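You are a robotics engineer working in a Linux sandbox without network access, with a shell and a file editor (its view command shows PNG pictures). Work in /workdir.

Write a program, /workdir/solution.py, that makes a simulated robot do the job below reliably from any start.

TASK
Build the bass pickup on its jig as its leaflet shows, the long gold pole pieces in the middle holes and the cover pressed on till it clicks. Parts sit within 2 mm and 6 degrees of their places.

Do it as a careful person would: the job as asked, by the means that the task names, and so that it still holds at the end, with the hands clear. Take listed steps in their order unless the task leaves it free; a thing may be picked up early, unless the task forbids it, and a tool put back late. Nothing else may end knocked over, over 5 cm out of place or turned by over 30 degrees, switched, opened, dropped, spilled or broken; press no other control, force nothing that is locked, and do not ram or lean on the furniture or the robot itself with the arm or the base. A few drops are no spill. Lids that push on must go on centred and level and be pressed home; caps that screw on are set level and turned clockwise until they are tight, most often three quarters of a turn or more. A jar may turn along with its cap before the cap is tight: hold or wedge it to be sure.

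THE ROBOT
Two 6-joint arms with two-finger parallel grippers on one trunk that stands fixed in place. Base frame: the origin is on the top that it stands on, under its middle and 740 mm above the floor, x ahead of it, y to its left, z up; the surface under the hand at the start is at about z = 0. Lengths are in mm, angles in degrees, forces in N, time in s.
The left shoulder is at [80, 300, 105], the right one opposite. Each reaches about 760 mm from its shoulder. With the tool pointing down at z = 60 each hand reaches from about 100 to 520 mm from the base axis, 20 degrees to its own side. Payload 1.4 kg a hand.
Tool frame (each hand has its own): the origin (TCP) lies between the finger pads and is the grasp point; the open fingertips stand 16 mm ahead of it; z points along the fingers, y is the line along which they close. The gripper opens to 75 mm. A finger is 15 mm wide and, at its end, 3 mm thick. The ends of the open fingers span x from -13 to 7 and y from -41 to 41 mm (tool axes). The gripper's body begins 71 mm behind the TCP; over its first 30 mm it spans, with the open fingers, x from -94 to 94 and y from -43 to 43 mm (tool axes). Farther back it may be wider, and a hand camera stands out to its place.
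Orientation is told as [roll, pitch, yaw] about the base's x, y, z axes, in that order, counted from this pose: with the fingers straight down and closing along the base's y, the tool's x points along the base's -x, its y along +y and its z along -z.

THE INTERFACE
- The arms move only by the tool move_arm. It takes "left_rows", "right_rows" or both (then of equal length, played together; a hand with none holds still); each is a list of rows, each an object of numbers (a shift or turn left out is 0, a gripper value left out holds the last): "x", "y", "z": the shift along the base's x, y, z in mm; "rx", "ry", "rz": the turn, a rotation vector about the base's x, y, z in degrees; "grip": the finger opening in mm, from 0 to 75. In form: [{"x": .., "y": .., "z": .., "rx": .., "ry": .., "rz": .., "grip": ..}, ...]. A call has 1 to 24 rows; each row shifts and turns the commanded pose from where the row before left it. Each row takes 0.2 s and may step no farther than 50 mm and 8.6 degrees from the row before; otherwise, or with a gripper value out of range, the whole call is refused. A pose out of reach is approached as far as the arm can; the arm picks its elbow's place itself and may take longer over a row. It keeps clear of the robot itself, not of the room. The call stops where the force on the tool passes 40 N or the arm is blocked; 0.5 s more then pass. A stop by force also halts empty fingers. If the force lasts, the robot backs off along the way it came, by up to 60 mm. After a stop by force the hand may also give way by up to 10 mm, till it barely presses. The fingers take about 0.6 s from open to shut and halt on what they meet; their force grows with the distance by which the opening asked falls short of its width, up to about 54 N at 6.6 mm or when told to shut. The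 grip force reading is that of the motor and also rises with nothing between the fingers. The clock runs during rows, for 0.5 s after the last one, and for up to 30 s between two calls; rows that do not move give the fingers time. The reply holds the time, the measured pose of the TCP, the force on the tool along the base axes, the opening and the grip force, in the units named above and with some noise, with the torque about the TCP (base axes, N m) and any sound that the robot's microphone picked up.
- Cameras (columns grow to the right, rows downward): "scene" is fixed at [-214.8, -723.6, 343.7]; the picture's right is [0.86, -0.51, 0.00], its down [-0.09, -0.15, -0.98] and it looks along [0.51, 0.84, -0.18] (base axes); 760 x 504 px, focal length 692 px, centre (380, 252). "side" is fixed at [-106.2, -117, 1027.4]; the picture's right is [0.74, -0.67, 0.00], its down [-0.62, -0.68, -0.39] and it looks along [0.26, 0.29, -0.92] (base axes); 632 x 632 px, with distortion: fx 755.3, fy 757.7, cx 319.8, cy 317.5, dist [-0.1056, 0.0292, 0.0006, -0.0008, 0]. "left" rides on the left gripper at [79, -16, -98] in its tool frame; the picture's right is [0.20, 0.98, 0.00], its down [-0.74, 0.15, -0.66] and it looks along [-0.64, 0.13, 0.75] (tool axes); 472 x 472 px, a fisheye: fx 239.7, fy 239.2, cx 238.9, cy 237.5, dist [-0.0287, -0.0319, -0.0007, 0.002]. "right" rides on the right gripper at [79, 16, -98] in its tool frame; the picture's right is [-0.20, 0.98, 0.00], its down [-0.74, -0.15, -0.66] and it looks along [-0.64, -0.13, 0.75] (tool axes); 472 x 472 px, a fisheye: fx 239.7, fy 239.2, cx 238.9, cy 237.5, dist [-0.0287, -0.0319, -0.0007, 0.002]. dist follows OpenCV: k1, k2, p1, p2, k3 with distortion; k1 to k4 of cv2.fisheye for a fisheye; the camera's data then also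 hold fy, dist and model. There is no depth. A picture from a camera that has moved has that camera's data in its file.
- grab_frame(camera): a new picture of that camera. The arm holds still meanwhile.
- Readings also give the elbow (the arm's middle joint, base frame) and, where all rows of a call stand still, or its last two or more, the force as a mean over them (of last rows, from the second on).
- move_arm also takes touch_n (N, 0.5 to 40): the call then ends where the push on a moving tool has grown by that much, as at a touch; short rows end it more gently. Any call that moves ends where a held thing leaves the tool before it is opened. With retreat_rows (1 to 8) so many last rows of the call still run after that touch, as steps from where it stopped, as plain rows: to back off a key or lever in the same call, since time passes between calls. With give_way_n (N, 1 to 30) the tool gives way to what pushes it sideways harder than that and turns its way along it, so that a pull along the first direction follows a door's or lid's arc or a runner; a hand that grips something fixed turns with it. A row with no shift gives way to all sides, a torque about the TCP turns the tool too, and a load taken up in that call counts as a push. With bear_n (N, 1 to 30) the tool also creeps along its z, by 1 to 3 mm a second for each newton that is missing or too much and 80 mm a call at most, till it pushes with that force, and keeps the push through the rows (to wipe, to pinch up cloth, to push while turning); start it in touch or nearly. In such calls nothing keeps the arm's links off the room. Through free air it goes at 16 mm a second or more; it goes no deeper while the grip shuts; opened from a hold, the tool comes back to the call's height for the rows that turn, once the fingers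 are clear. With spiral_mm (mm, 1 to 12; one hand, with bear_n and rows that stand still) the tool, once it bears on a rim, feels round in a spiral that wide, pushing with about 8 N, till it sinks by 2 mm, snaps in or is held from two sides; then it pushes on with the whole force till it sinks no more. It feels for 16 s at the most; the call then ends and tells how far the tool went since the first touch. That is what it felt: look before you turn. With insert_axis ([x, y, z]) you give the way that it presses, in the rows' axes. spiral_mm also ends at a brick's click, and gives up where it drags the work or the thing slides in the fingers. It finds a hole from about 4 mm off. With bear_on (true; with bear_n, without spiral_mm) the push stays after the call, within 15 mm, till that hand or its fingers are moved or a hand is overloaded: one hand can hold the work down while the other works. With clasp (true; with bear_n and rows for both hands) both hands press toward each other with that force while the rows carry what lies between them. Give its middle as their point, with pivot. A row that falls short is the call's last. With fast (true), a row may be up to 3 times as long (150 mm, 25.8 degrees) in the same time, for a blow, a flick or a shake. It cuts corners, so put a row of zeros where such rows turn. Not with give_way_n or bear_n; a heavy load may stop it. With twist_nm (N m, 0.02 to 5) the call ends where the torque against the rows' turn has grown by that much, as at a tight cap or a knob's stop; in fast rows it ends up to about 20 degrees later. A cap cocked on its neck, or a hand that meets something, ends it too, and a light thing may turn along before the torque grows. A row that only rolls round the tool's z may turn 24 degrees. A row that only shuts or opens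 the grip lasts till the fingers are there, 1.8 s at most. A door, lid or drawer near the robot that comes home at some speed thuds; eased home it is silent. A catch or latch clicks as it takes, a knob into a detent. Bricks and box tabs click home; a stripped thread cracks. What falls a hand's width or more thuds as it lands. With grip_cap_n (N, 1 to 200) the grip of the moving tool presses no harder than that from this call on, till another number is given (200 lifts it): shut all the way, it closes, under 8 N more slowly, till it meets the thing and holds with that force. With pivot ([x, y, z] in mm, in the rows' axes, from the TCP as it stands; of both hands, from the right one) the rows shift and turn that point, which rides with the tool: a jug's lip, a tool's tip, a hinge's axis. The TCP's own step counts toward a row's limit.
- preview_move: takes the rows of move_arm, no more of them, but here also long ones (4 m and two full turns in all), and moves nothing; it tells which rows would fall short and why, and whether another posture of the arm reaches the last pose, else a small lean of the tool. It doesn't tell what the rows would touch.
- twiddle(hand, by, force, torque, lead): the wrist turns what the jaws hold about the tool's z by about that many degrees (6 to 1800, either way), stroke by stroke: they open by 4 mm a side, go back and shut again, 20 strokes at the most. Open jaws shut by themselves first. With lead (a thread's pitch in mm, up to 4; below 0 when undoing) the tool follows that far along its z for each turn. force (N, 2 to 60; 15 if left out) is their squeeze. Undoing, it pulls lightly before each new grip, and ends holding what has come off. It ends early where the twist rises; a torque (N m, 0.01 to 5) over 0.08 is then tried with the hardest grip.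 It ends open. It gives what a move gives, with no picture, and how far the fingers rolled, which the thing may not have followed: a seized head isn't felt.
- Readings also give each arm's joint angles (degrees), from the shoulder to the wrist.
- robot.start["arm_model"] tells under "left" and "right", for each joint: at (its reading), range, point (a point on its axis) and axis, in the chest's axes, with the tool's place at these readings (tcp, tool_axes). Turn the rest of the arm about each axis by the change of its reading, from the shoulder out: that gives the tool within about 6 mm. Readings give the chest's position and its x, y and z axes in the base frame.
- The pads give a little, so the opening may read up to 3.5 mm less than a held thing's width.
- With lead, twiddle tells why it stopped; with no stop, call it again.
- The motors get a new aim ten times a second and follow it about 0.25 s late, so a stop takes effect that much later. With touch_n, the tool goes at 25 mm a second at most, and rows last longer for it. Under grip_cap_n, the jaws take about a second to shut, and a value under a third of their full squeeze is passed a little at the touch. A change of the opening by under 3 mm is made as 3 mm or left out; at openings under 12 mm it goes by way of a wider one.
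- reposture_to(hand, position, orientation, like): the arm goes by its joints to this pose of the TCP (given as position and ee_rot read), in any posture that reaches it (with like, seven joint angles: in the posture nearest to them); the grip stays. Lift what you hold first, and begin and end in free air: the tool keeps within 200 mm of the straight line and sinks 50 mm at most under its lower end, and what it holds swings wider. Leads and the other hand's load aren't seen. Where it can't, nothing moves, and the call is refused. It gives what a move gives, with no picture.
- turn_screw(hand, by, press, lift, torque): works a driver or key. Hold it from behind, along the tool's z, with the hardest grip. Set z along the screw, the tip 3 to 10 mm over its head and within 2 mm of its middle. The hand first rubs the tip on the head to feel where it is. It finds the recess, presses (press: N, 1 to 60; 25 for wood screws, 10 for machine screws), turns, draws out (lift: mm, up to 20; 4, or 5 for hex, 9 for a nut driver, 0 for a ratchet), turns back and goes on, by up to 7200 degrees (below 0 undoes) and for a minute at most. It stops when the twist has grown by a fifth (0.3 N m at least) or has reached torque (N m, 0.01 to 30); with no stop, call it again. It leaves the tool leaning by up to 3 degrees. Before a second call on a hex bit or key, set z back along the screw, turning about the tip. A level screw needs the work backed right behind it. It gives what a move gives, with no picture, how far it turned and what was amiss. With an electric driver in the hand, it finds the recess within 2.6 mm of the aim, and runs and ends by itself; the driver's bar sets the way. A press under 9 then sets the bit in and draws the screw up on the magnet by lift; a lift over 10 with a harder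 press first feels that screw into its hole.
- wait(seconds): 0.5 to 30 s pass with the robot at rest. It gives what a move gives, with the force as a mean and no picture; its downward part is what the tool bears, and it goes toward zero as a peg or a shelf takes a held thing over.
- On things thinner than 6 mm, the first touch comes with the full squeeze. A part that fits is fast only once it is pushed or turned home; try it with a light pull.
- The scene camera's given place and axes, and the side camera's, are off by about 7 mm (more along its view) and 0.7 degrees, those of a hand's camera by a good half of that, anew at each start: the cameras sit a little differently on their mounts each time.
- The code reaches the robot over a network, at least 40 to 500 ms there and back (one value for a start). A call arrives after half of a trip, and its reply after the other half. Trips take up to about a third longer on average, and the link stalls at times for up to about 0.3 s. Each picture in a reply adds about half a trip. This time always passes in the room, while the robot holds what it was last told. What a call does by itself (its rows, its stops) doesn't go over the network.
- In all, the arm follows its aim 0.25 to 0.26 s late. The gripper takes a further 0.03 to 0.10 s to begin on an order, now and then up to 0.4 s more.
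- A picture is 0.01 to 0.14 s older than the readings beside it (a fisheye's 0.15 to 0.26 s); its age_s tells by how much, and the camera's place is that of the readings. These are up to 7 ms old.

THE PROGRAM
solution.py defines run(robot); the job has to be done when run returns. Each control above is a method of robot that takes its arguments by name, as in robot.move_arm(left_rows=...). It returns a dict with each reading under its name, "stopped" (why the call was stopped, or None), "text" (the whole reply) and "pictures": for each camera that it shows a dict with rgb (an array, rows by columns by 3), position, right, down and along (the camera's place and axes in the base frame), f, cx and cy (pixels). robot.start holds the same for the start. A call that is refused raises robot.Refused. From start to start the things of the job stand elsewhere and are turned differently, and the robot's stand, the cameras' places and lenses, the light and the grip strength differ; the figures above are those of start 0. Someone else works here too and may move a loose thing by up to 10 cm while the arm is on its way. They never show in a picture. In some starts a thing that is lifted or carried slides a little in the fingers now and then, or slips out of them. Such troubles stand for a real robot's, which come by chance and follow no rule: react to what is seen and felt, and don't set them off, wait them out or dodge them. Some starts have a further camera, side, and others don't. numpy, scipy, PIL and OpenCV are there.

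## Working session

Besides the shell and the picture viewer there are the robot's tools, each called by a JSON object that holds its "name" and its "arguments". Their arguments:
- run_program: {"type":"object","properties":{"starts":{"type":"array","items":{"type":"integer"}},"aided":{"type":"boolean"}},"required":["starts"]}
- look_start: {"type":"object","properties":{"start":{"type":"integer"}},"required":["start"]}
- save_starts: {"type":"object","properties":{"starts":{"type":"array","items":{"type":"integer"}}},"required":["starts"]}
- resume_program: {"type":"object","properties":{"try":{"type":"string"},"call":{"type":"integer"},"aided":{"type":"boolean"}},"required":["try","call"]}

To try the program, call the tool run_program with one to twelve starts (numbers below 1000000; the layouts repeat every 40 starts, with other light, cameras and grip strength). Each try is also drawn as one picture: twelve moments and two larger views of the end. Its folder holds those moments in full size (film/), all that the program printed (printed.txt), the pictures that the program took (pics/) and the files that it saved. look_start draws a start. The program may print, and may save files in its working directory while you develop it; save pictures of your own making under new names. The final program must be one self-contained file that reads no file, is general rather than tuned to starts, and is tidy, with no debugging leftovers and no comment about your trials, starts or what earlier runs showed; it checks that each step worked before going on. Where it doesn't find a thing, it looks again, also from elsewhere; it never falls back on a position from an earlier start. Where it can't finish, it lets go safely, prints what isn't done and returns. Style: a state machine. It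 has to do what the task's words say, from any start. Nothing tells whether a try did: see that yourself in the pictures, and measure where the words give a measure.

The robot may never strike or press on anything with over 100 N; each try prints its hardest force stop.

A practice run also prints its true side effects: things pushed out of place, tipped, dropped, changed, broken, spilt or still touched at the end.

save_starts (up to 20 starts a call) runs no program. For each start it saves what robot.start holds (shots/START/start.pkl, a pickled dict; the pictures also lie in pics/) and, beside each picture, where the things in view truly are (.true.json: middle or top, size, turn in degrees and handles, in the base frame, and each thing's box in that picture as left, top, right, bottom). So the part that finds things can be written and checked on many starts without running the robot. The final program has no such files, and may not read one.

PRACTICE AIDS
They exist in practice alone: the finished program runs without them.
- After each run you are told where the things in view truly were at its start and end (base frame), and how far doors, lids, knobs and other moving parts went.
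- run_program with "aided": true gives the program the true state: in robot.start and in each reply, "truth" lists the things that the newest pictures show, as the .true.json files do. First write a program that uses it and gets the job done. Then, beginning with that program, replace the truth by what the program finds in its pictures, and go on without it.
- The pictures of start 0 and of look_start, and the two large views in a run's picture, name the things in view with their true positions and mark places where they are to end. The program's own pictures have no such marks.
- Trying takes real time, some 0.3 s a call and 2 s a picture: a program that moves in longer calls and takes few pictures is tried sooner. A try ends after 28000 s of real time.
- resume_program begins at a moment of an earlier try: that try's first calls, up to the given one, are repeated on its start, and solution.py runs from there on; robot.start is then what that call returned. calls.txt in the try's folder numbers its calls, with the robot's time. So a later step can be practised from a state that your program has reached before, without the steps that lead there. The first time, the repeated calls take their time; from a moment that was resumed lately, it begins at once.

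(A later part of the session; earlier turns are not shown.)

View /workdir/pics/a.png

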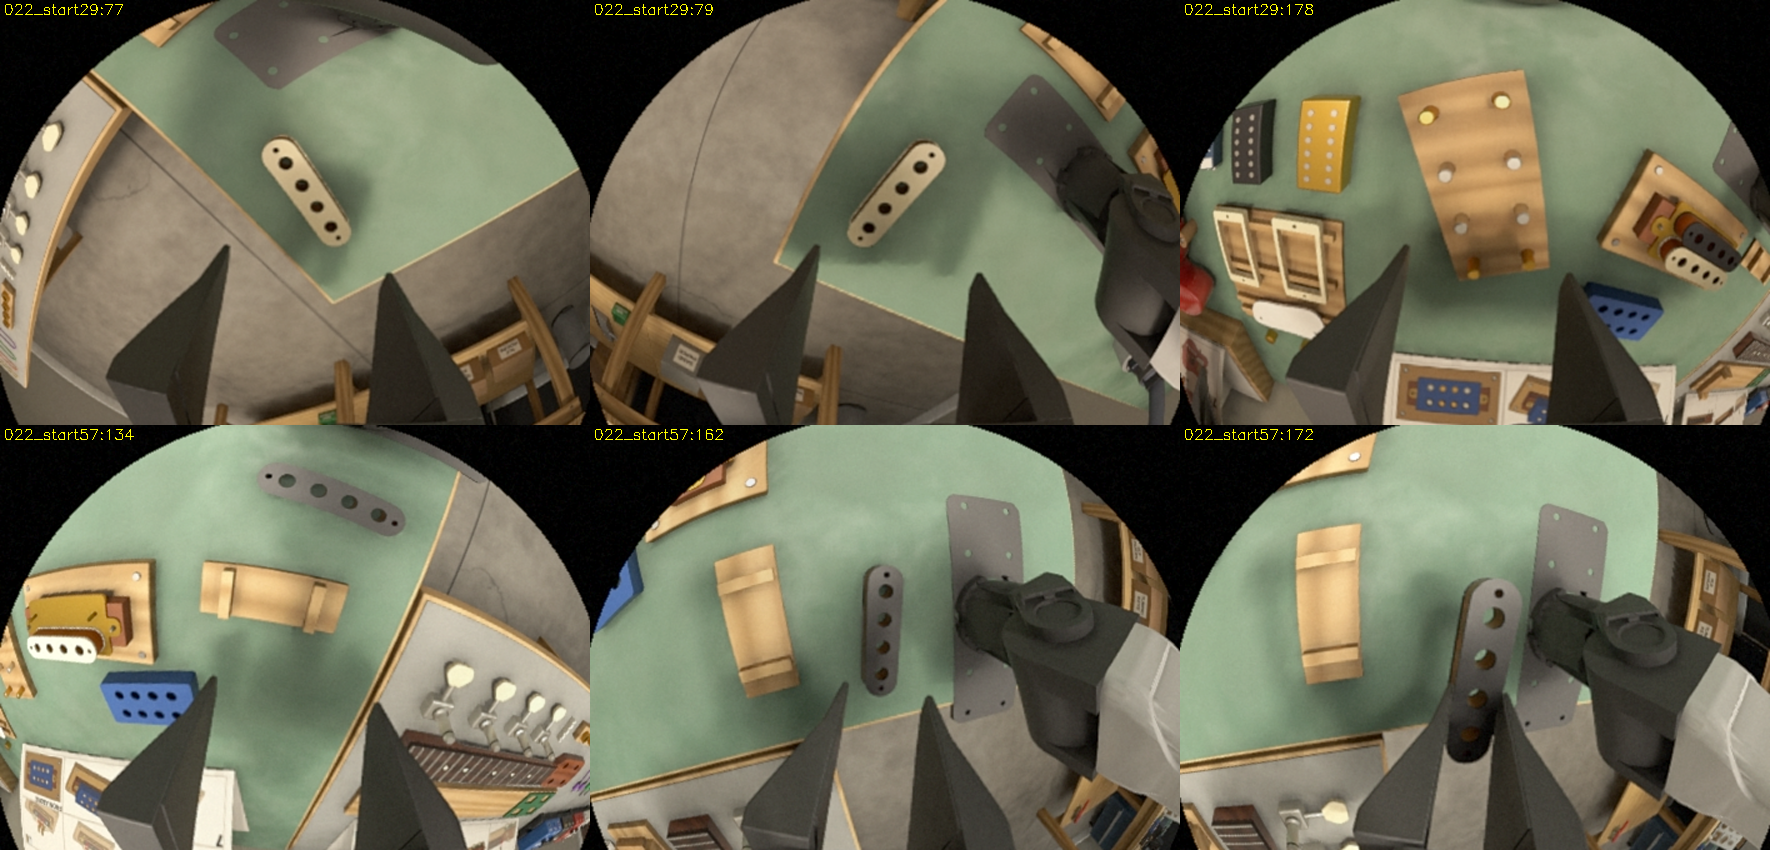

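```bash
cd /workdir && wc -l src/*.py && cat src/a_geometry.py src/b_shapes.py
```

```text
   74 src/a_geometry.py
  191 src/b_shapes.py
  244 src/c_vision.py
   47 src/d_kinematics.py
  102 src/e_arm.py
  180 src/f_sight.py
  109 src/g_plan.py
  469 src/h_job.py
 1416 total
"""Builds the bass pickup on its jig with the left arm and its hand camera.

Order of the leaflet: baseplate, cream coil (far side), black coil (near side), four short
silver poles (outer holes), four long gold poles (middle holes), cover pressed till it clicks.

The arm's readings are too coarse for these fits, so every fine move is steered by a picture
that shows both the part and its goal. Lengths are in mm, angles in degrees, poses are 4 x 4.
"""
import itertools
import re
from collections import namedtuple
from functools import cached_property, lru_cache

import cv2
import numpy as np
from numpy.linalg import inv, norm
from scipy.spatial import ConvexHull
from scipy.spatial.transform import Rotation

# ------------------------------------------------------------------------------- geometry


def frame(position=(0, 0, 0), rotation=np.eye(3)):
    pose = np.eye(4)
    pose[:3, :3], pose[:3, 3] = rotation, position
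    return pose


def shift(x=0, y=0, z=0):
    return frame((x, y, z))


def turn(axis, degrees):
    i, j = {'x': (1, 2), 'y': (2, 0), 'z': (0, 1)}[axis]
    c, s = np.cos(np.radians(degrees)), np.sin(np.radians(degrees))
    pose = np.eye(4)
    pose[i, i], pose[i, j], pose[j, i], pose[j, j] = c, -s, s, c
    return pose


def twist(v):
    """The pose for a shift v[:3] and a rotation vector v[3:]."""
    return frame(v[:3], cv2.Rodrigues(np.radians(np.array(v[3:], float)))[0])


def untwist(pose):
    return np.r_[pose[:3, 3], Rotation.from_matrix(pose[:3, :3]).as_rotvec(degrees=True)]


def apply(pose, points):
    return np.asarray(points, float) @ pose[:3, :3].T + pose[:3, 3]


def unit(v):
    return v / (norm(v, axis=-1, keepdims=True) + 1e-12)


def tilt_of(pose):
    return np.degrees(np.arccos(np.clip(pose[2, 2], -1, 1)))


def yaw_of(pose):
    return np.degrees(np.arctan2(pose[1, 0], pose[0, 0]))


def levelled(pose):
    return shift(*pose[:3, 3]) @ turn('z', yaw_of(pose))


def nearest_half_turn(pose, like):
    """Of the two equal poses of a symmetric thing, the one that is turned as `like` is."""
    return pose if pose[:3, 0] @ like[:3, 0] >= 0 else pose @ turn('z', 180)


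# --------------------------------------------------------------------------------- shapes


class Shape:
    """What a rigid thing shows to a camera, and the room it takes.

    edges: points with their tangents; solids: convex bodies as planes; posts: round bodies
    (foot, top, radius), whose outline depends on the eye; spots: (colour, points on a face).
    """

    def __init__(self, edges=np.zeros((0, 6)), solids=(), posts=(), spots=()):
        self.edges, self.solids = edges, list(solids)
        self.posts, self.spots = list(posts), list(spots)

    def __add__(self, other):
        return Shape(np.vstack([self.edges, other.edges]), self.solids + other.solids,
                     self.posts + other.posts, self.spots + other.spots)

    def at(self, pose):
        return Shape(np.c_[apply(pose, self.edges[:, :3]), self.edges[:, 3:] @ pose[:3, :3].T],
                     [planes @ inv(pose) for planes in self.solids],
                     [(apply(pose, a), apply(pose, b), r) for a, b, r in self.posts],
                     [(colour, apply(pose, points)) for colour, points in self.spots])

    def outline(self, eye):
        found = [self.edges]
        for foot, top, radius in self.posts:
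            if norm(eye - foot) < norm(eye - top):
                foot, top = top, foot
            side = unit(np.cross(top - foot, eye - top))
            near = unit(np.cross(side, top - foot))
            found += [line(foot + s * radius * side, top + s * radius * side, 2, 0.5) for s in (-1, 1)]
            a = np.radians(np.linspace(-70, 70, 3 + int(1.5 * radius)))[:, None]
            spoke, tangent = np.cos(a) * near + np.sin(a) * side, np.cos(a) * side - np.sin(a) * near
            found += [np.c_[foot + radius * spoke, tangent], np.c_[top - radius * spoke, tangent]]
        return np.vstack(found)


def total(shapes):
    return sum(shapes, Shape())


def line(a, b, step=3.5, margin=1.5):
    a, b = np.array(a, float), np.array(b, float)
    length, tangent = norm(b - a), unit(b - a)
    along = np.linspace(margin, length - margin, max(2, round((length - 2 * margin) / step) + 1))
    return np.c_[a + along[:, None] * tangent, np.tile(tangent, (len(along), 1))]


def arc(x, y, z, radius, start=0, sweep=360):
    count = max(1, round(sweep / 360 * (6 + 1.7 * radius)))
    a = np.radians(start + sweep * (np.arange(count) + 0.5) / count)
    c, s = np.cos(a), np.sin(a)
    return np.c_[x + radius * c, y + radius * s, z + 0 * a, -s, c, 0 * a]


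def hull(points):
    return np.unique(ConvexHull(points).equations.round(4), axis=0)


def rounded(length, width, corner):
    """The corners of a polygon that follows a rectangle with round corners."""
    a = np.radians([q * 90 + k for q in range(4) for k in (0, 30, 60, 90)])
    centres = np.repeat([(1, 1), (-1, 1), (-1, -1), (1, -1)], 4, 0) * [length / 2 - corner, width / 2 - corner]
    return centres + corner * np.c_[np.cos(a), np.sin(a)]


def prism(polygon, bottom, top):
    return hull([(x, y, z) for x, y in polygon for z in (bottom, top)])


def slab(length, width, bottom, top, corner=0.0, shows_foot=True):
    x, y, edges = length / 2 - corner, width / 2 - corner, []
    for z in (bottom, top) if shows_foot else (top,):
        for s in (-1, 1):
            edges.append(line((-x, s * width / 2, z), (x, s * width / 2, z)))
            if y > 2:
                edges.append(line((s * length / 2, -y, z), (s * length / 2, y, z)))
        if corner > 0:
            edges += [arc(sx * x, sy * y, z, corner, 90 * q, 90)
                      for q, (sx, sy) in enumerate([(1, 1), (-1, 1), (-1, -1), (1, -1)])]
    return Shape(np.vstack(edges), [prism(rounded(length, width, corner), bottom, top)])


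def rings(centres, z, radius):
    return Shape(np.vstack([arc(x, y, z, radius) for x, y in centres]))


def post(x, y, bottom, top, radius):
    return Shape(solids=[prism(rounded(2 * radius, 2 * radius, radius) + (x, y), bottom, top)],
                 posts=[(np.array([x, y, bottom], float), np.array([x, y, top], float), radius)])


def paint(colour, xs, ys, z):
    return Shape(spots=[(colour, np.array([(x, y, z) for x in xs for y in ys], float))])


def grid(xs, ys):
    return list(itertools.product(xs, ys))


HOLES = (-28.5, -9.5, 9.5, 28.5)
ROW, PIN = 12.0, 39.5
PLATE_THICKNESS, COIL_HEIGHT, COVER_HEIGHT, JIG_HEIGHT = 2.7, 16.0, 19.0, 28.1
POLE_RADIUS, POLE_CHAMFER, POLE_LENGTH = 4.75, 0.9, {'silver': 20.0, 'gold': 22.0}
RACK_SLOTS, RACK_FLOOR = grid((-60, -20, 20, 60), (-21, 21)), 6.0


def plate_shape():
    body = slab(100, 54.2, 0, PLATE_THICKNESS, 4.3, shows_foot=False)
    ears = slab(124, 15.9, 0, PLATE_THICKNESS, 6.2, shows_foot=False)
    body.edges = body.edges[np.abs(body.edges[:, 1]) > 10]
    ears.edges = ears.edges[np.abs(ears.edges[:, 0]) > 52]
    return (body + ears + rings(grid((-56, 56), [0]), PLATE_THICKNESS, 2.4)
            + total(post(x, y, PLATE_THICKNESS, 11.9, 1.8) for x, y in grid((-PIN, PIN), (-ROW, ROW)))
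            + paint('brass', range(-45, 46, 15), (-22, 0, 22), PLATE_THICKNESS))


def coil_shape(colour):
    return (slab(92, 23, 0, COIL_HEIGHT, 11.5, shows_foot=colour == 'black') + rings(grid(HOLES, [0]), COIL_HEIGHT, 4.9)
            + rings(grid((-PIN, PIN), [0]), COIL_HEIGHT, 2.1)
            + paint(colour, (-36, -19, 0, 19, 36), (-6, 6), COIL_HEIGHT))


def pole_shape(metal):
    top = POLE_LENGTH[metal]
    return post(0, 0, POLE_CHAMFER, top - POLE_CHAMFER, POLE_RADIUS) + rings([(0, 0)], top - 0.3, 4.3)


def rack_shape(metals):
    """The rack with the poles that `metals` names for its slots."""
    return (slab(155, 75, 0, 12) + paint('wood', range(-70, 71, 20), (-32, 0, 32), 12)
            + total(pole_shape(metal).at(shift(x, y, RACK_FLOOR)) if metal else rings([(x, y)], 12, 5.2)
                    for (x, y), metal in zip(RACK_SLOTS, metals)))


JIG = (slab(159.2, 89, 0.2, 13.3) + slab(127.5, 37.5, 13.3, JIG_HEIGHT) + rings(grid((-70, 70), (-35, 35)), 15.8, 2.75)
       + paint('brown', range(-48, 49, 16), (-12, 12), JIG_HEIGHT) + paint('wood', range(-60, 61, 20), (-39, 39), 13.3))
COVER = (slab(98, 52.3, 0, COVER_HEIGHT, 3.2) + rings(grid(HOLES, (-ROW, ROW)), COVER_HEIGHT, 5.5)
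         + paint('blue', (-42, -19, 0, 19, 42), (-21, 0, 21), COVER_HEIGHT))

Kind = namedtuple('Kind', 'shape colour size corner face')
KINDS = {
    'jig': Kind(JIG, 'brown', (128, 38), 0, JIG_HEIGHT),
    'baseplate': Kind(plate_shape(), 'brass', (106, 54), 10, 14),
    'cream coil': Kind(coil_shape('cream'), 'cream', (92, 23), 11.5, COIL_HEIGHT),
    'black coil': Kind(coil_shape('black'), 'black', (92, 23), 11.5, COIL_HEIGHT),
    'rack': Kind(rack_shape(()), 'wood', (155, 75), 0, 12),
    'cover': Kind(COVER, 'blue', (98, 52), 3.5, COVER_HEIGHT),
}

FINGER_TIP = 16.0
FINGER_CORNERS = np.array([(7.5, 0, 16), (7.5, 3, 16), (-4, 0, 16), (-4, 3, 16), (6, 26, -49), (9, 4, -62),
                           (6, 26, -71), (-92, 4, -71), (-92, 8, -71)], float)
FINGER_OUTLINE = np.array([[(7.5, 1, 16), (7.5, 2, 16)], [(7.8, 3.25, 13), (7.5, 7.1, -8)],
                           [(7.3, 9.8, -16), (6.3, 22.4, -44)], [(5.3, 0.05, 16), (-1.7, 0.05, 16)],
                           [(-8.7, -0.15, 11), (-43.7, 2.35, -24)]])
PALM = hull(list(itertools.product((-94, 16), (-66, 66), (-64, -130))))


def both_fingers(points, opening):
    return [(points + (0, opening / 2, 0)) * (1, side, 1) for side in (-1, 1)]


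@lru_cache(64)
def hand_solids(opening):
    return Shape(solids=[hull(corners) for corners in both_fingers(FINGER_CORNERS, opening)] + [PALM])


OPEN_FINGERS = Shape(np.vstack([line(a, b, min(3, norm(b - a) / 3), 0)
                                for finger in both_fingers(FINGER_OUTLINE, 75) for a, b in finger]))


def hidden(points, eye, solids, margin=0.0):
    """Which points have a solid, grown by `margin`, between them and the eye."""
    result = np.zeros(len(points), bool)
    rays = points - eye
    last = 1 - 0.5 / norm(rays, axis=1)
    for planes in solids:
        rate = rays @ planes[:, :3].T + 1e-9
        cross = -(planes[:, :3] @ eye + planes[:, 3] - margin) / rate
        enter = np.where(rate < 0, cross, 0).max(1)
        result |= enter < np.minimum(np.where(rate > 0, cross, 1).min(1), last)
    return result


def depth_in(points, solids):
    """How deep each point lies in the nearest solid; negative outside."""
    return np.max([-(points @ p[:, :3].T + p[:, 3]).max(1) for p in solids], axis=0)
```

```bash
cd /workdir && cat src/c_vision.py src/d_kinematics.py
```

```text
# --------------------------------------------------------------------------------- vision

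# Ranges of (log green/red, log green/blue, log green), each counted from the green table top.
COLOURS = {
    'cream': ((-0.37, -0.04), (-0.32, 0.20), (0.05, 9)),
    'black': ((-0.42, -0.09), (-0.36, 0.02), (-9, 0.08)),
    'blue': ((-0.18, 9), (-9, -0.36), (-9, 9)),
    'wood': ((-0.60, -0.30), (0.08, 0.46), (-1.1, 9)),
    'brown': ((-0.95, -0.48), (-0.10, 0.32), (-1.4, 0.3)),
    'brass': ((-0.70, -0.08), (0.42, 9), (-1.2, 9)),
    'table': ((-0.09, 0.09), (-0.11, 0.11), (-9, 9)),
}
DIRECTIONS = 8


class Sighting(namedtuple('Sighting', 'pose support colour seen doubt')):
    """A fitted pose; the shares of its edges found, of its colour matched and of it in view; its covariance."""

    @property
    def quality(self):
        return self.support * min(1, self.colour + 0.3) * min(1, self.seen + 0.5)


class View:
    """One fisheye picture, with the pose of the hand and of the camera in the room."""

    def __init__(self, picture, joints, hand, mount, opening, table_tone):
        self.image = picture['rgb'].astype(np.float32)
        self.focal = np.array([picture['f'], picture['fy']])
        self.centre = np.array([picture['cx'], picture['cy']])
        self.lens = picture['dist']
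        self.joints, self.hand, self.mount = joints, hand, mount
        self.fingers = hand_solids(round(opening, 1))
        logs = np.log(cv2.GaussianBlur(self.image, (0, 0), 0.8) + 6)
        tone = np.dstack([logs[..., 1] - logs[..., 0], logs[..., 1] - logs[..., 2], logs[..., 1]])
        green = tone[:300][(tone[:300] > (0.04, 0.05, np.log(45))).all(2)]
        enough = table_tone is None or len(green) > 8000
        self.table_tone = np.median(green, axis=0) if enough else table_tone
        self.tone = tone - self.table_tone
        self.cache = {}

    @property
    def camera(self):
        return self.hand @ self.mount

    @property
    def eye(self):
        return self.camera[:3, 3]

    def project(self, points):
        p = apply(inv(self.camera), points)
        radius = np.hypot(p[..., 0], p[..., 1]) + 1e-9
        angle = np.minimum(np.arctan2(radius, p[..., 2]), 1.4)
        bent = angle * np.polyval([*self.lens[::-1], 1], angle ** 2)
        return p[..., :2] * (bent / radius)[..., None] * self.focal + self.centre

    def shows(self, points, blockers=(), margin=1.5):
        """Which points lie in the picture, clear of the fingers and of the blocking solids."""
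        pixels = self.project(points)
        inside = ((norm(pixels - self.centre, axis=1) < 240) & (pixels.min(1) > 3)
                  & (pixels.max(1) < len(self.image) - 4))
        solids = self.fingers.at(self.hand).solids + list(blockers)
        return inside & ~hidden(points, self.eye, solids, margin)

    def likeness(self, colour):
        """How well each pixel fits a colour, from 0 to 1."""
        if colour not in self.cache:
            low, high = np.array(COLOURS[colour], np.float32).T
            inside = np.minimum(self.tone - low, high - self.tone) / np.float32([0.08, 0.1, 0.25])
            self.cache[colour] = np.clip(inside.min(2) + 0.5, 0, 1).astype(np.float32)
        return self.cache[colour]

    def matches(self, colour, points):
        return sample(self.likeness(colour), self.project(points)[None])[0]

    def edge_maps(self, blur):
        """How much of an edge lies at each pixel, for each direction of its normal."""
        if blur not in self.cache:
            if blur == 0:
                soft = np.sqrt(cv2.GaussianBlur(self.image, (0, 0), 1) + 10)
                gx, gy = (cv2.Sobel(soft, -1, *order, scale=1 / 8) for order in ((1, 0), (0, 1)))
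                xx, xy, yy = (gx * gx).sum(2), (gx * gy).sum(2), (gy * gy).sum(2)
                scale = 1 / (xx + yy + 0.04)
                doubled = np.arange(DIRECTIONS) * 2 * np.pi / DIRECTIONS
                maps = [np.maximum(float(np.cos(a)) * (xx - yy) + float(np.sin(a)) * 2 * xy, 0) * scale
                        for a in doubled]
            else:
                maps = [cv2.GaussianBlur(m, (0, 0), blur) for m in self.edge_maps(0)]
            self.cache[blur] = np.array(maps)
        return self.cache[blur]

    @cached_property
    def light(self):
        """The picture in linear light, where blur doesn't shift an edge."""
        return cv2.GaussianBlur(self.image ** 2, (0, 0), 0.6)

    def nearest_edges(self, pixels, normals, reach):
        """How far along its normal each pixel has a clear edge, and whether it has one."""
        steps = np.arange(-reach - 1, reach + 1.01, 0.5)
        across = normals[:, ::-1] * (-1, 1)
        profile = sum(sample(self.light, (pixels + side * across)[:, None] + steps[:, None] * normals[:, None],
                             cv2.INTER_CUBIC) for side in (-0.8, 0, 0.8)) / 3
        level = np.sqrt(np.abs(profile.mean(1, keepdims=True)) + 100)
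        slope = norm((profile[:, 2:] - profile[:, :-2]) / (2 * level), axis=2)
        peak = (slope[:, 1:-1] >= slope[:, 2:]) & (slope[:, 1:-1] >= slope[:, :-2])
        merit = peak * np.sqrt(slope[:, 1:-1]) * np.exp(-0.7 * (steps[2:-2] / reach) ** 2)
        best, rows = merit.argmax(1) + 1, np.arange(len(pixels))
        before, top, after = (slope[rows, best + k] for k in (-1, 0, 1))
        offset = steps[best + 1] + 0.25 * (before - after) / np.minimum(before - 2 * top + after, -1e-6)
        clear = (merit.max(1) > 0) & (top > 1.5 + 0.026 * level.mean((1, 2)))
        return np.where(clear, offset, 0), clear


def sample(image, pixels, how=cv2.INTER_LINEAR):
    pixels = np.asarray(pixels, np.float32)
    return cv2.remap(image, pixels[..., 0], pixels[..., 1], how)


def visible_parts(view, shape, pose, blockers):
    """The edges and spots of a shape that the camera sees, and their share of what faces it."""
    eye = apply(inv(pose), view.eye)
    edges = shape.outline(eye)
    edges = edges[~hidden(edges[:, :3], eye, shape.solids, -0.15)]
    shown = view.shows(apply(pose, edges[:, :3]), blockers)
    spots = [(colour, points[view.shows(apply(pose, points), blockers) & ~hidden(points, eye, shape.solids, -0.15)])
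             for colour, points in shape.spots]
    return edges[shown], [s for s in spots if len(s[1])], shown.mean()


def image_edges(view, pose, edges):
    pixels = view.project(apply(pose, edges[:, :3]))
    tangents = unit(view.project(apply(pose, edges[:, :3] + 0.2 * edges[:, 3:])) - pixels)
    return pixels, tangents[:, ::-1] * (-1, 1)


def image_motion(view, pose, points):
    """The points' pixels, and how they move with each of the pose's six freedoms."""
    pixels = view.project(apply(pose, points))
    moved = [view.project(apply(pose @ twist(step), points)) for step in 0.01 * np.eye(6)]
    return pixels, (np.stack(moved, axis=-1) - pixels[..., None]) / 0.01


def lock_on(view, shape, guess, scatter, blockers):
    """A coarse search around a guess: tries many poses and narrows in on the best."""
    chance, pose, prior, last = np.random.default_rng(0), guess, inv(scatter), len(view.image) - 1
    for _ in range(9):
        edges, spots, _ = visible_parts(view, shape, pose, blockers)
        if len(edges) < 12:
            break
        edges = edges[::1 + len(edges) // 150]
        normals = image_edges(view, pose, edges)[1]
        bins = np.rint(np.arctan2(normals[:, 1], normals[:, 0]) / np.pi * DIRECTIONS).astype(int) % DIRECTIONS
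        pixels, motion = image_motion(view, pose, np.vstack([edges[:, :3]] + [s[1] for s in spots]))
        tries = chance.multivariate_normal(np.zeros(6), scatter, 900, method='cholesky')
        moves = (tries @ motion.reshape(-1, 6).T).reshape(len(tries), -1, 2)
        wander = moves.std(0).mean()
        if wander < 0.8:
            break
        u, v = np.clip(np.rint(pixels + moves), 0, last).astype(int).transpose(2, 0, 1)
        maps = view.edge_maps(3 if wander > 6 else 1.5 if wander > 2.5 else 0)
        merit = maps[bins, v[:, :len(edges)], u[:, :len(edges)]].mean(1)
        first = len(edges)
        for colour, points in spots:
            own = slice(first, first + len(points))
            merit += 0.25 * view.likeness(colour)[v[:, own], u[:, own]].sum(1) / (u.shape[1] - len(edges))
            first += len(points)
        strayed = untwist(inv(guess) @ pose) + tries
        merit -= 0.003 * (strayed @ prior * strayed).sum(1)
        best = tries[np.argsort(-merit)[:25]]
        pose, scatter = pose @ twist(best.mean(0)), 0.9 * np.cov(best.T) + 0.1 * scatter
    return pose


def fit(view, shape, guess, spread, blockers=(), depth=0.0):
    """Fits a shape's edges to the picture.

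    `spread` tells how unsure the guess is in its six freedoms, `depth` how much more along the sight line.
    """
    along = np.r_[depth * unit(apply(inv(guess), view.eye)), 0, 0, 0]
    scatter = np.diag(np.square(spread)) + np.outer(along, along)
    pose, prior = lock_on(view, shape, guess, scatter, blockers), inv(scatter)
    for reach in (3, 2.5, 2, 1.5):
        edges, spots, seen = visible_parts(view, shape, pose, blockers)
        if len(edges) < 12:
            return Sighting(guess, 0, 0, 0, scatter)
        pixels, normals = image_edges(view, pose, edges)
        offsets, clear = view.nearest_edges(pixels, normals, reach)
        gaps = pixels[None] - pixels[:, None]
        beside = np.abs((gaps * normals[:, None]).sum(2))
        crowded = ((beside > 0.8) & (beside < 3) & (norm(gaps, axis=2) < 4.5)
                   & (np.abs(normals @ normals.T) > 0.96)).any(1)
        trust = np.where(crowded, 0.2, 1.0)
        rates = (image_motion(view, pose, edges[:, :3])[1] * normals[..., None]).sum(1)
        strayed, step = untwist(inv(guess) @ pose), np.zeros(6)
        for _ in range(5):
            weights = trust * clear / (1 + ((offsets - rates @ step) / (reach / 4)) ** 2)
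            doubt = inv(rates.T @ (rates * weights[:, None]) + prior)
            step = doubt @ (rates.T @ (weights * offsets) - prior @ strayed)
        pose = pose @ twist(step)
    support = np.average(clear & (np.abs(offsets - rates @ step) < 0.7), weights=trust)
    matches = [view.matches(colour, apply(pose, points)) for colour, points in spots]
    return Sighting(pose, support, np.concatenate(matches).mean() if matches else 1.0, seen, doubt)


MAP_STEP, MAP_TURNS = 2.5, range(0, 180, 9)


@lru_cache(None)
def templates(name):
    """A thing's top face from above at each turn: plus inside, minus in a band around it."""
    kind, result = KINDS[name], []
    half = int((np.hypot(*kind.size) / 2 + 9) / MAP_STEP)
    for yaw in MAP_TURNS:
        masks = []
        for grow in (-2, 4, 16):
            polygon = rounded(kind.size[0] + grow, kind.size[1] + grow, max(0, kind.corner + grow / 2))
            polygon = polygon @ turn('z', yaw)[:2, :2].T / MAP_STEP + half - 0.5 / 16
            mask = np.zeros((2 * half + 1, 2 * half + 1), np.float32)
            masks.append(cv2.fillConvexPoly(mask, np.rint(polygon * 16).astype(np.int32), 1, shift=4))
        band = masks[2] - masks[1]
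        result.append(masks[0] / masks[0].sum() - band / band.sum())
    return result


def candidates(view, name, count=3):
    """Level poses at which the colour of a thing forms its outline on the table."""
    kind, axis = KINDS[name], np.arange(-380, 380, MAP_STEP)
    middle = view.eye[:2] + 120 * view.camera[:2, 2]
    x, y = np.meshgrid(axis + middle[0], axis + middle[1])
    points = np.dstack([x, y, np.full_like(x, kind.face)])
    coarse = points[::2, ::2]
    shown = view.shows(coarse.reshape(-1, 3)).reshape(coarse.shape[:2]).repeat(2, 0).repeat(2, 1)
    shown &= norm(points[..., :2] - view.eye[:2], axis=2) < 2.4 * view.eye[2]
    contrast = view.likeness(kind.colour) - 0.5 * view.likeness('table')
    evidence = np.where(shown, sample(contrast, view.project(points)), 0.2)
    scores = np.array([cv2.filter2D(evidence.astype(np.float32), -1, t) for t in templates(name)])
    best, found = scores.max(0), []
    while len(found) < count and best.max() > 0.45:
        at = np.unravel_index(best.argmax(), best.shape)
        found.append(shift(x[at], y[at]) @ turn('z', MAP_TURNS[scores[:, at[0], at[1]].argmax()]))
        best[np.hypot(x - x[at], y - y[at]) < 35] = 0
    return found


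# ----------------------------------------------------------------------------- kinematics

ARM_BASE = np.array([60.0, 300.0, 105.0])
UPPER_ARM, FOREARM, WRIST_LINK, TOOL = 264.0, (-60.0, 0, 245.0), 74.0, (44.0, 0, 166.3)
LOWEST = np.array([-148, -88, 2, -88, 2, -118.0])
HIGHEST = np.array([173, 118, 175, 88, 178, 118.0])
REACH = 580.0
TOOL_DOWN = turn('y', 180)


def forward(q):
    return (shift(*ARM_BASE) @ turn('z', -q[0]) @ shift(20) @ turn('y', q[1]) @ shift(z=UPPER_ARM)
            @ turn('y', q[2]) @ shift(*FOREARM) @ turn('y', q[3]) @ shift(z=WRIST_LINK)
            @ turn('x', 90 - q[4]) @ turn('z', -q[5]) @ shift(*TOOL))


def polar(q):
    """The joints with the forearm's reach and height and the tool's pitch in place of joints 2 to 4."""
    reach, _, height = apply(turn('y', q[1]) @ shift(z=UPPER_ARM) @ turn('y', q[2]), FOREARM)
    return np.array([q[0], reach, height, q[1] + q[2] + q[3], q[4], q[5]])


def bend(reach, height):
    """Shoulder and elbow angles that bring the forearm's end to a place in the arm's plane."""
    length = norm(FOREARM)
    elbow = np.arccos(np.clip((reach ** 2 + height ** 2 - UPPER_ARM ** 2 - length ** 2)
                              / (2 * UPPER_ARM * length), -1, 1))
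    shoulder = np.arctan2(reach, height) - np.arctan2(length * np.sin(elbow), UPPER_ARM + length * np.cos(elbow))
    return np.degrees([shoulder, elbow + np.arctan2(-FOREARM[0], FOREARM[2])])


def inverse(pose):
    wrist = apply(pose, np.negative(TOOL)) - ARM_BASE
    heading = np.degrees(np.arctan2(wrist[1], wrist[0]))
    heading -= 360 * (heading > 167)
    pitch, roll, spin = Rotation.from_matrix((turn('z', -heading) @ pose)[:3, :3]).as_euler('YXZ', degrees=True)
    pitch %= 360
    shoulder, elbow = bend(np.hypot(*wrist[:2]) - 20 - WRIST_LINK * np.sin(np.radians(pitch)),
                           wrist[2] - WRIST_LINK * np.cos(np.radians(pitch)))
    return np.array([-heading, shoulder, elbow, pitch - shoulder - elbow, 90 - roll, -spin])


def joint_room(q):
    """Degrees left to the nearest joint limit, counting a nearly straight elbow as one."""
    return min((q - LOWEST).min(), (HIGHEST - q).min(), q[2] - 20)
```

```bash
cd /workdir && cat src/e_arm.py src/g_plan.py
```

```text
# ------------------------------------------------------------------------------------ arm


class Blocked(Exception):
    """A move ended early."""


def rows_through(poses):
    changes = [np.r_[(b - a)[:3, 3], untwist(b @ inv(a))[3:]] for a, b in zip(poses, poses[1:])]
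    return [dict(zip(('x', 'y', 'z', 'rx', 'ry', 'rz'), change.tolist())) for change in changes]


class Arm:
    """The left arm, driven by its joints.

    Each joint trails its command by its friction. Fine moves therefore always arrive at a steady
    pace from the side on which a descent runs. Each such arrival also tells where the command stands.
    """

    WAY = np.array([1, 1, 1, -1, 1, 1.0])
    LIFTING = np.array([0, 1, 1, 1, 0, 0], bool)

    def __init__(self, robot):
        self.robot, self.clicks = robot, 0
        self.read(robot.start)
        self.command, self.arrivals = self.joints, 0

    def read(self, reply):
        turned = Rotation.from_euler('xyz', reply['left_ee_rot'], degrees=True).as_matrix()
        self.joints = inverse(frame(reply['left_position'], turned) @ TOOL_DOWN)
        self.opening, self.support = max(0.0, reply['left_grip_width']), reply['left_force'][2]

    def friction(self, joints):
        return self.WAY * (0.4, 0.1 + 0.004 * polar(joints)[1], 1.0, 1.2, 1.17, 0.8)

    def can_reach(self, *postures):
        """Whether the robot lets the arm go straight through these joint angles."""
        poses = [forward(joints) for joints in (self.command, *postures)]
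        return 'fall short' not in self.robot.preview_move(left_rows=rows_through(poses))['text']

    def send(self, rows):
        """Runs rows; tells whether all of them were in reach."""
        reply = self.robot.move_arm(left_rows=rows)
        self.read(reply)
        self.clicks += bool(re.search(r'heard:.*(snap|click)', reply['text']))
        if reply['stopped']:
            self.command, self.arrivals = self.joints, 0
            raise Blocked(reply['stopped'])
        return 'out of reach' not in reply['text']

    def follow(self, legs, rest=1, grip=None):
        """Runs the command through legs, each a set of joint angles and the longest step toward it."""
        rows, start = [], self.command
        for goal, step in legs:
            goal = np.clip(goal, LOWEST + 0.3, HIGHEST - 0.3)
            marks = [forward(start + t * (goal - start)) for t in np.linspace(0, 1, 6)]
            sizes = np.array([norm(untwist(inv(a) @ b).reshape(2, 3), axis=1) for a, b in zip(marks, marks[1:])])
            count = max(1, int(np.ceil(5 * (sizes / (step, 7.5)).max())))
            rows += rows_through([forward(start + t * (goal - start)) for t in np.linspace(0, 1, count + 1)])
            start = goal
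        rows += [{'x': 0} for _ in range(rest)]
        if grip is not None:
            rows[0]['grip'] = float(grip)
        reached = [self.send(rows[first:first + 24]) for first in range(0, len(rows), 24)]
        self.command = start if all(reached) else self.joints

    def grip(self, opening):
        self.send([{'grip': float(opening)}, {'x': 0}])

    def arrive(self, joints, via=(), grip=None):
        """Comes to rest at these joint angles, from a little above, ready to descend."""
        goal = joints + self.friction(joints)
        back = goal - 2 * self.friction(joints) - 0.9 * self.WAY
        self.follow([*via, (back, 16), (back, 16), (goal, 4)], rest=2, grip=grip)
        self.arrivals = 1 if via else self.arrivals + 1
        self.command = goal + (self.joints - joints) / np.clip(self.arrivals - 1, 1, 2.5)

    def descend(self, change, step=3.0):
        """Goes on from an arrival by a change of the joints, without turning any of them back."""
        self.follow([(self.command + change, step)], rest=2)

    def ascend(self, change, step):
        """Rises by a change of the joints, first taking up the slack of those that lift."""
        start = np.where(self.LIFTING, self.joints - self.friction(self.joints), self.command)
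        self.follow([(start, 15), (start + change, step)])

    def route(self, goal, is_clear):
        """Legs to other joint angles: nearly straight, but as far around the arm's base as `is_clear` asks."""
        first, last, legs = polar(self.joints), polar(goal), []
        sweep = np.radians(np.clip(abs(last[0] - first[0]), 1, 170))
        for t in np.linspace(0, 1, 3 + int(sweep * 5 + abs(last[5] - first[5]) / 40))[1:-1]:
            base, reach, height, pitch, roll, spin = first + t * (last - first)
            chord = np.sin(sweep) / (np.sin((1 - t) * sweep) / first[1] + np.sin(t * sweep) / last[1])
            for extra in range(0, 60, 5):
                shoulder, elbow = bend(max(chord, min(reach, 165)) + extra, height)
                joints = np.array([base, shoulder, elbow, min(pitch - shoulder - elbow, 86), roll, spin])
                if is_clear(joints):
                    break
            legs.append((joints, 40))
        return legs


# ------------------------------------------------------------------------------- planning

# A part's length between its pins and its width; the heights of the fingertips and of its top
# over its foot; where along it, and how far rolled about it, the fingers may take it.
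Part = namedtuple('Part', 'shape length width tips top offsets rolls')
COIL_GRASPS = range(-30, 31, 10), range(-24, 25, 8)
PARTS = {
    'baseplate': Part(KINDS['baseplate'].shape, 112, 54, -4.5, PLATE_THICKNESS, range(-24, 25, 8), [0]),
    'cream coil': Part(KINDS['cream coil'].shape, 79, 23, 8.5, COIL_HEIGHT, *COIL_GRASPS),
    'black coil': Part(KINDS['black coil'].shape, 79, 23, 9.5, COIL_HEIGHT, *COIL_GRASPS),
    'silver pole': Part(pole_shape('silver'), 0, 9.5, 12.5, POLE_LENGTH['silver'], [0], [0]),
    'gold pole': Part(pole_shape('gold'), 0, 9.5, 14.5, POLE_LENGTH['gold'], [0], [0]),
    'cover': Part(COVER, 90, 52, 9, COVER_HEIGHT, range(-20, 21, 10), [0]),
}

# A way to carry a part: its turn where it lies, the hand in its frame, its turn on its seat.
Plan = namedtuple('Plan', 'cost awkward source_turn grasp seat_turn')

# A part's seat on an earlier step's part (or the jig); the heights above the seat at which it
# first meets something, under which it is surely guided, and to which the hand brings it.
Step = namedtuple('Step', 'part base seat meets engaged release')
STEPS = ([Step('baseplate', None, shift(z=JIG_HEIGHT), 6.5, 2.5, 0),
          Step('cream coil', 0, shift(0, ROW, PLATE_THICKNESS), 12, 7, 0),
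          Step('black coil', 0, shift(0, -ROW, PLATE_THICKNESS), 12, 9, 6)]
         + [Step('silver pole', coil, shift(x), 16, 11, 5) for coil in (1, 2) for x in (HOLES[0], HOLES[3])]
         + [Step('gold pole', coil, shift(x), 16, 11, 5) for coil in (1, 2) for x in (HOLES[1], HOLES[2])]
         + [Step('cover', 0, shift(z=PLATE_THICKNESS), 17, 3.5, 0)])

MAST = hull([(x + back, y, z) for back, z, radius in ((0, 0, 48), (0, 60, 40), (-200, 500, 30))
             for x, y in rounded(2 * radius, 2 * radius, radius)])
PEDESTAL = hull([(x, y, z) for z, radius in ((0, 42), (70, 56), (150, 56))
                 for x, y in rounded(2 * radius, 2 * radius, radius) + ARM_BASE[:2]])
TIP_MIDDLE = np.array([2, 0, FINGER_TIP])
FINGER_SKIN = np.array([(x, y, z) for z, back, thick in ((16, -4, 3), (5, -15, 5), (-10, -30, 8), (-30, -50, 17),
                                                         (-50, -70, 26), (-71, -94, 26))
                        for x, y in ((7.5, 0), (7.5, thick), (back / 2, thick * 0.7), (back, 0), (back, 4))])
BODY_SKIN = np.array(grid((-94, -40, 15), (-50, 50)) + grid((60, 100), (-40, 10)))
BODY_SKIN = np.array([(x, y, z) for x, y in BODY_SKIN for z in (-75, -120)], float)


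def hold(x, z, yaw, lean, roll=0):
    """The hand in a part's frame: fingertips at (x, 0, z), leaning `lean` away from the camera's side."""
    return (shift(x, 0, z + 5.75 * abs(np.sin(np.radians(lean)))) @ turn('z', yaw) @ turn('x', roll) @ TOOL_DOWN
            @ turn('y', -lean) @ shift(*-TIP_MIDDLE))


def over_low_edge(pose, width):
    """The change of a grasp on a leaning plate, whose lower finger will be stopped by the table.

    That finger stays close to its edge, and the other one reaches deeper.
    """
    roll = np.degrees(np.arcsin(pose[2, 1]))
    edge = shift(y=-np.sign(roll) * width / 2)
    return edge @ turn('x', -roll / 5) @ inv(edge) @ shift(y=roll / 7)


def centred(held):
    """A part's pose in the hand, squared up between the flat pads, with its y along theirs."""
    axis = unit(held[:3, 2] * (1, 0, 1))
    return frame(held[:3, 3] * (1, 0, 1), np.array([np.cross((0, 1, 0), axis), (0, 1, 0), axis]).T)


def leaflet_behind(x):
    """The room that the leaflet, which leans back, could take behind something that reaches to x."""
    return hull([(max(x + 15, 380) + back + 0.57 * z, y, z) for back in (0, 300) for y in (-100, 800) for z in (0, 270)])


def hand_skin(hand, opening):
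    return apply(hand, np.vstack(both_fingers(FINGER_SKIN, opening) + [BODY_SKIN]))


def crowding(skin, near, far):
    """How bad it is that the hand comes close to the table, to `near` solids or to roughly known `far` ones."""
    gap = min(-depth_in(skin, near).max(), -depth_in(skin, far).max() - 8, skin[-len(BODY_SKIN):, 2].min() - 8)
    return 3 * max(0, 3 - gap) + 0.1 * max(0, 12 - gap)


def strain(joints):
    """How bad it is that the joints come close to their limits."""
    room = joint_room(joints)
    return 30 * max(0, 3 - room) + 0.1 * max(0, 12 - room) + abs(joints[5]) / 100


def within_reach(hand, joints_for):
    """Joint angles for a pose, with the tool leaning outward as much as the reach demands."""
    heading = np.degrees(np.arctan2(*(hand[:2, 3] - ARM_BASE[:2])[::-1]))
    pivot = shift(*hand[:3, 3]) @ turn('z', heading)
    options = [joints_for(pivot @ turn('y', -lean) @ inv(pivot) @ hand) for lean in range(0, 60, 3)]
    return next((q for q in options if joint_room(q) > 3), max(options, key=joint_room))


def viewpoint(target, spin, height):
    """A hand pose over a point, or beside it where the robot's body is in the way, for a look at it."""
    x, y = target[:2] - ARM_BASE[:2]
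    heading = np.clip((np.degrees(np.arctan2(y, x)) + 190) % 360 - 190, -160, 135)
    poses = [shift(*ARM_BASE[:2]) @ turn('z', heading) @ hold(reach, height, spin, 5)
             for reach in np.linspace(max(np.hypot(x, y), 175), 150, 20)]
    return next((pose for pose in poses if depth_in(hand_skin(pose, 75), [MAST]).max() < -35), poses[-1])


def bare_spots(view):
    """Places in easy reach at which a picture shows room for a coil on the table."""
    room = np.c_[grid(range(-60, 61, 15), range(-36, 37, 12)), np.zeros(63)]
    spots = [shift(*ARM_BASE[:2]) @ turn('z', heading) @ shift(reach) @ turn('z', yaw)
             for heading in range(-150, 131, 10) for reach in (170, 195, 220) for yaw in (-45, 0, 45)]
    return [spot for spot in spots if norm(spot[:2, 3]) > 170 and view.shows(apply(spot, room)).all()
            and view.matches('table', apply(spot, room)).min() > 0.5]
```

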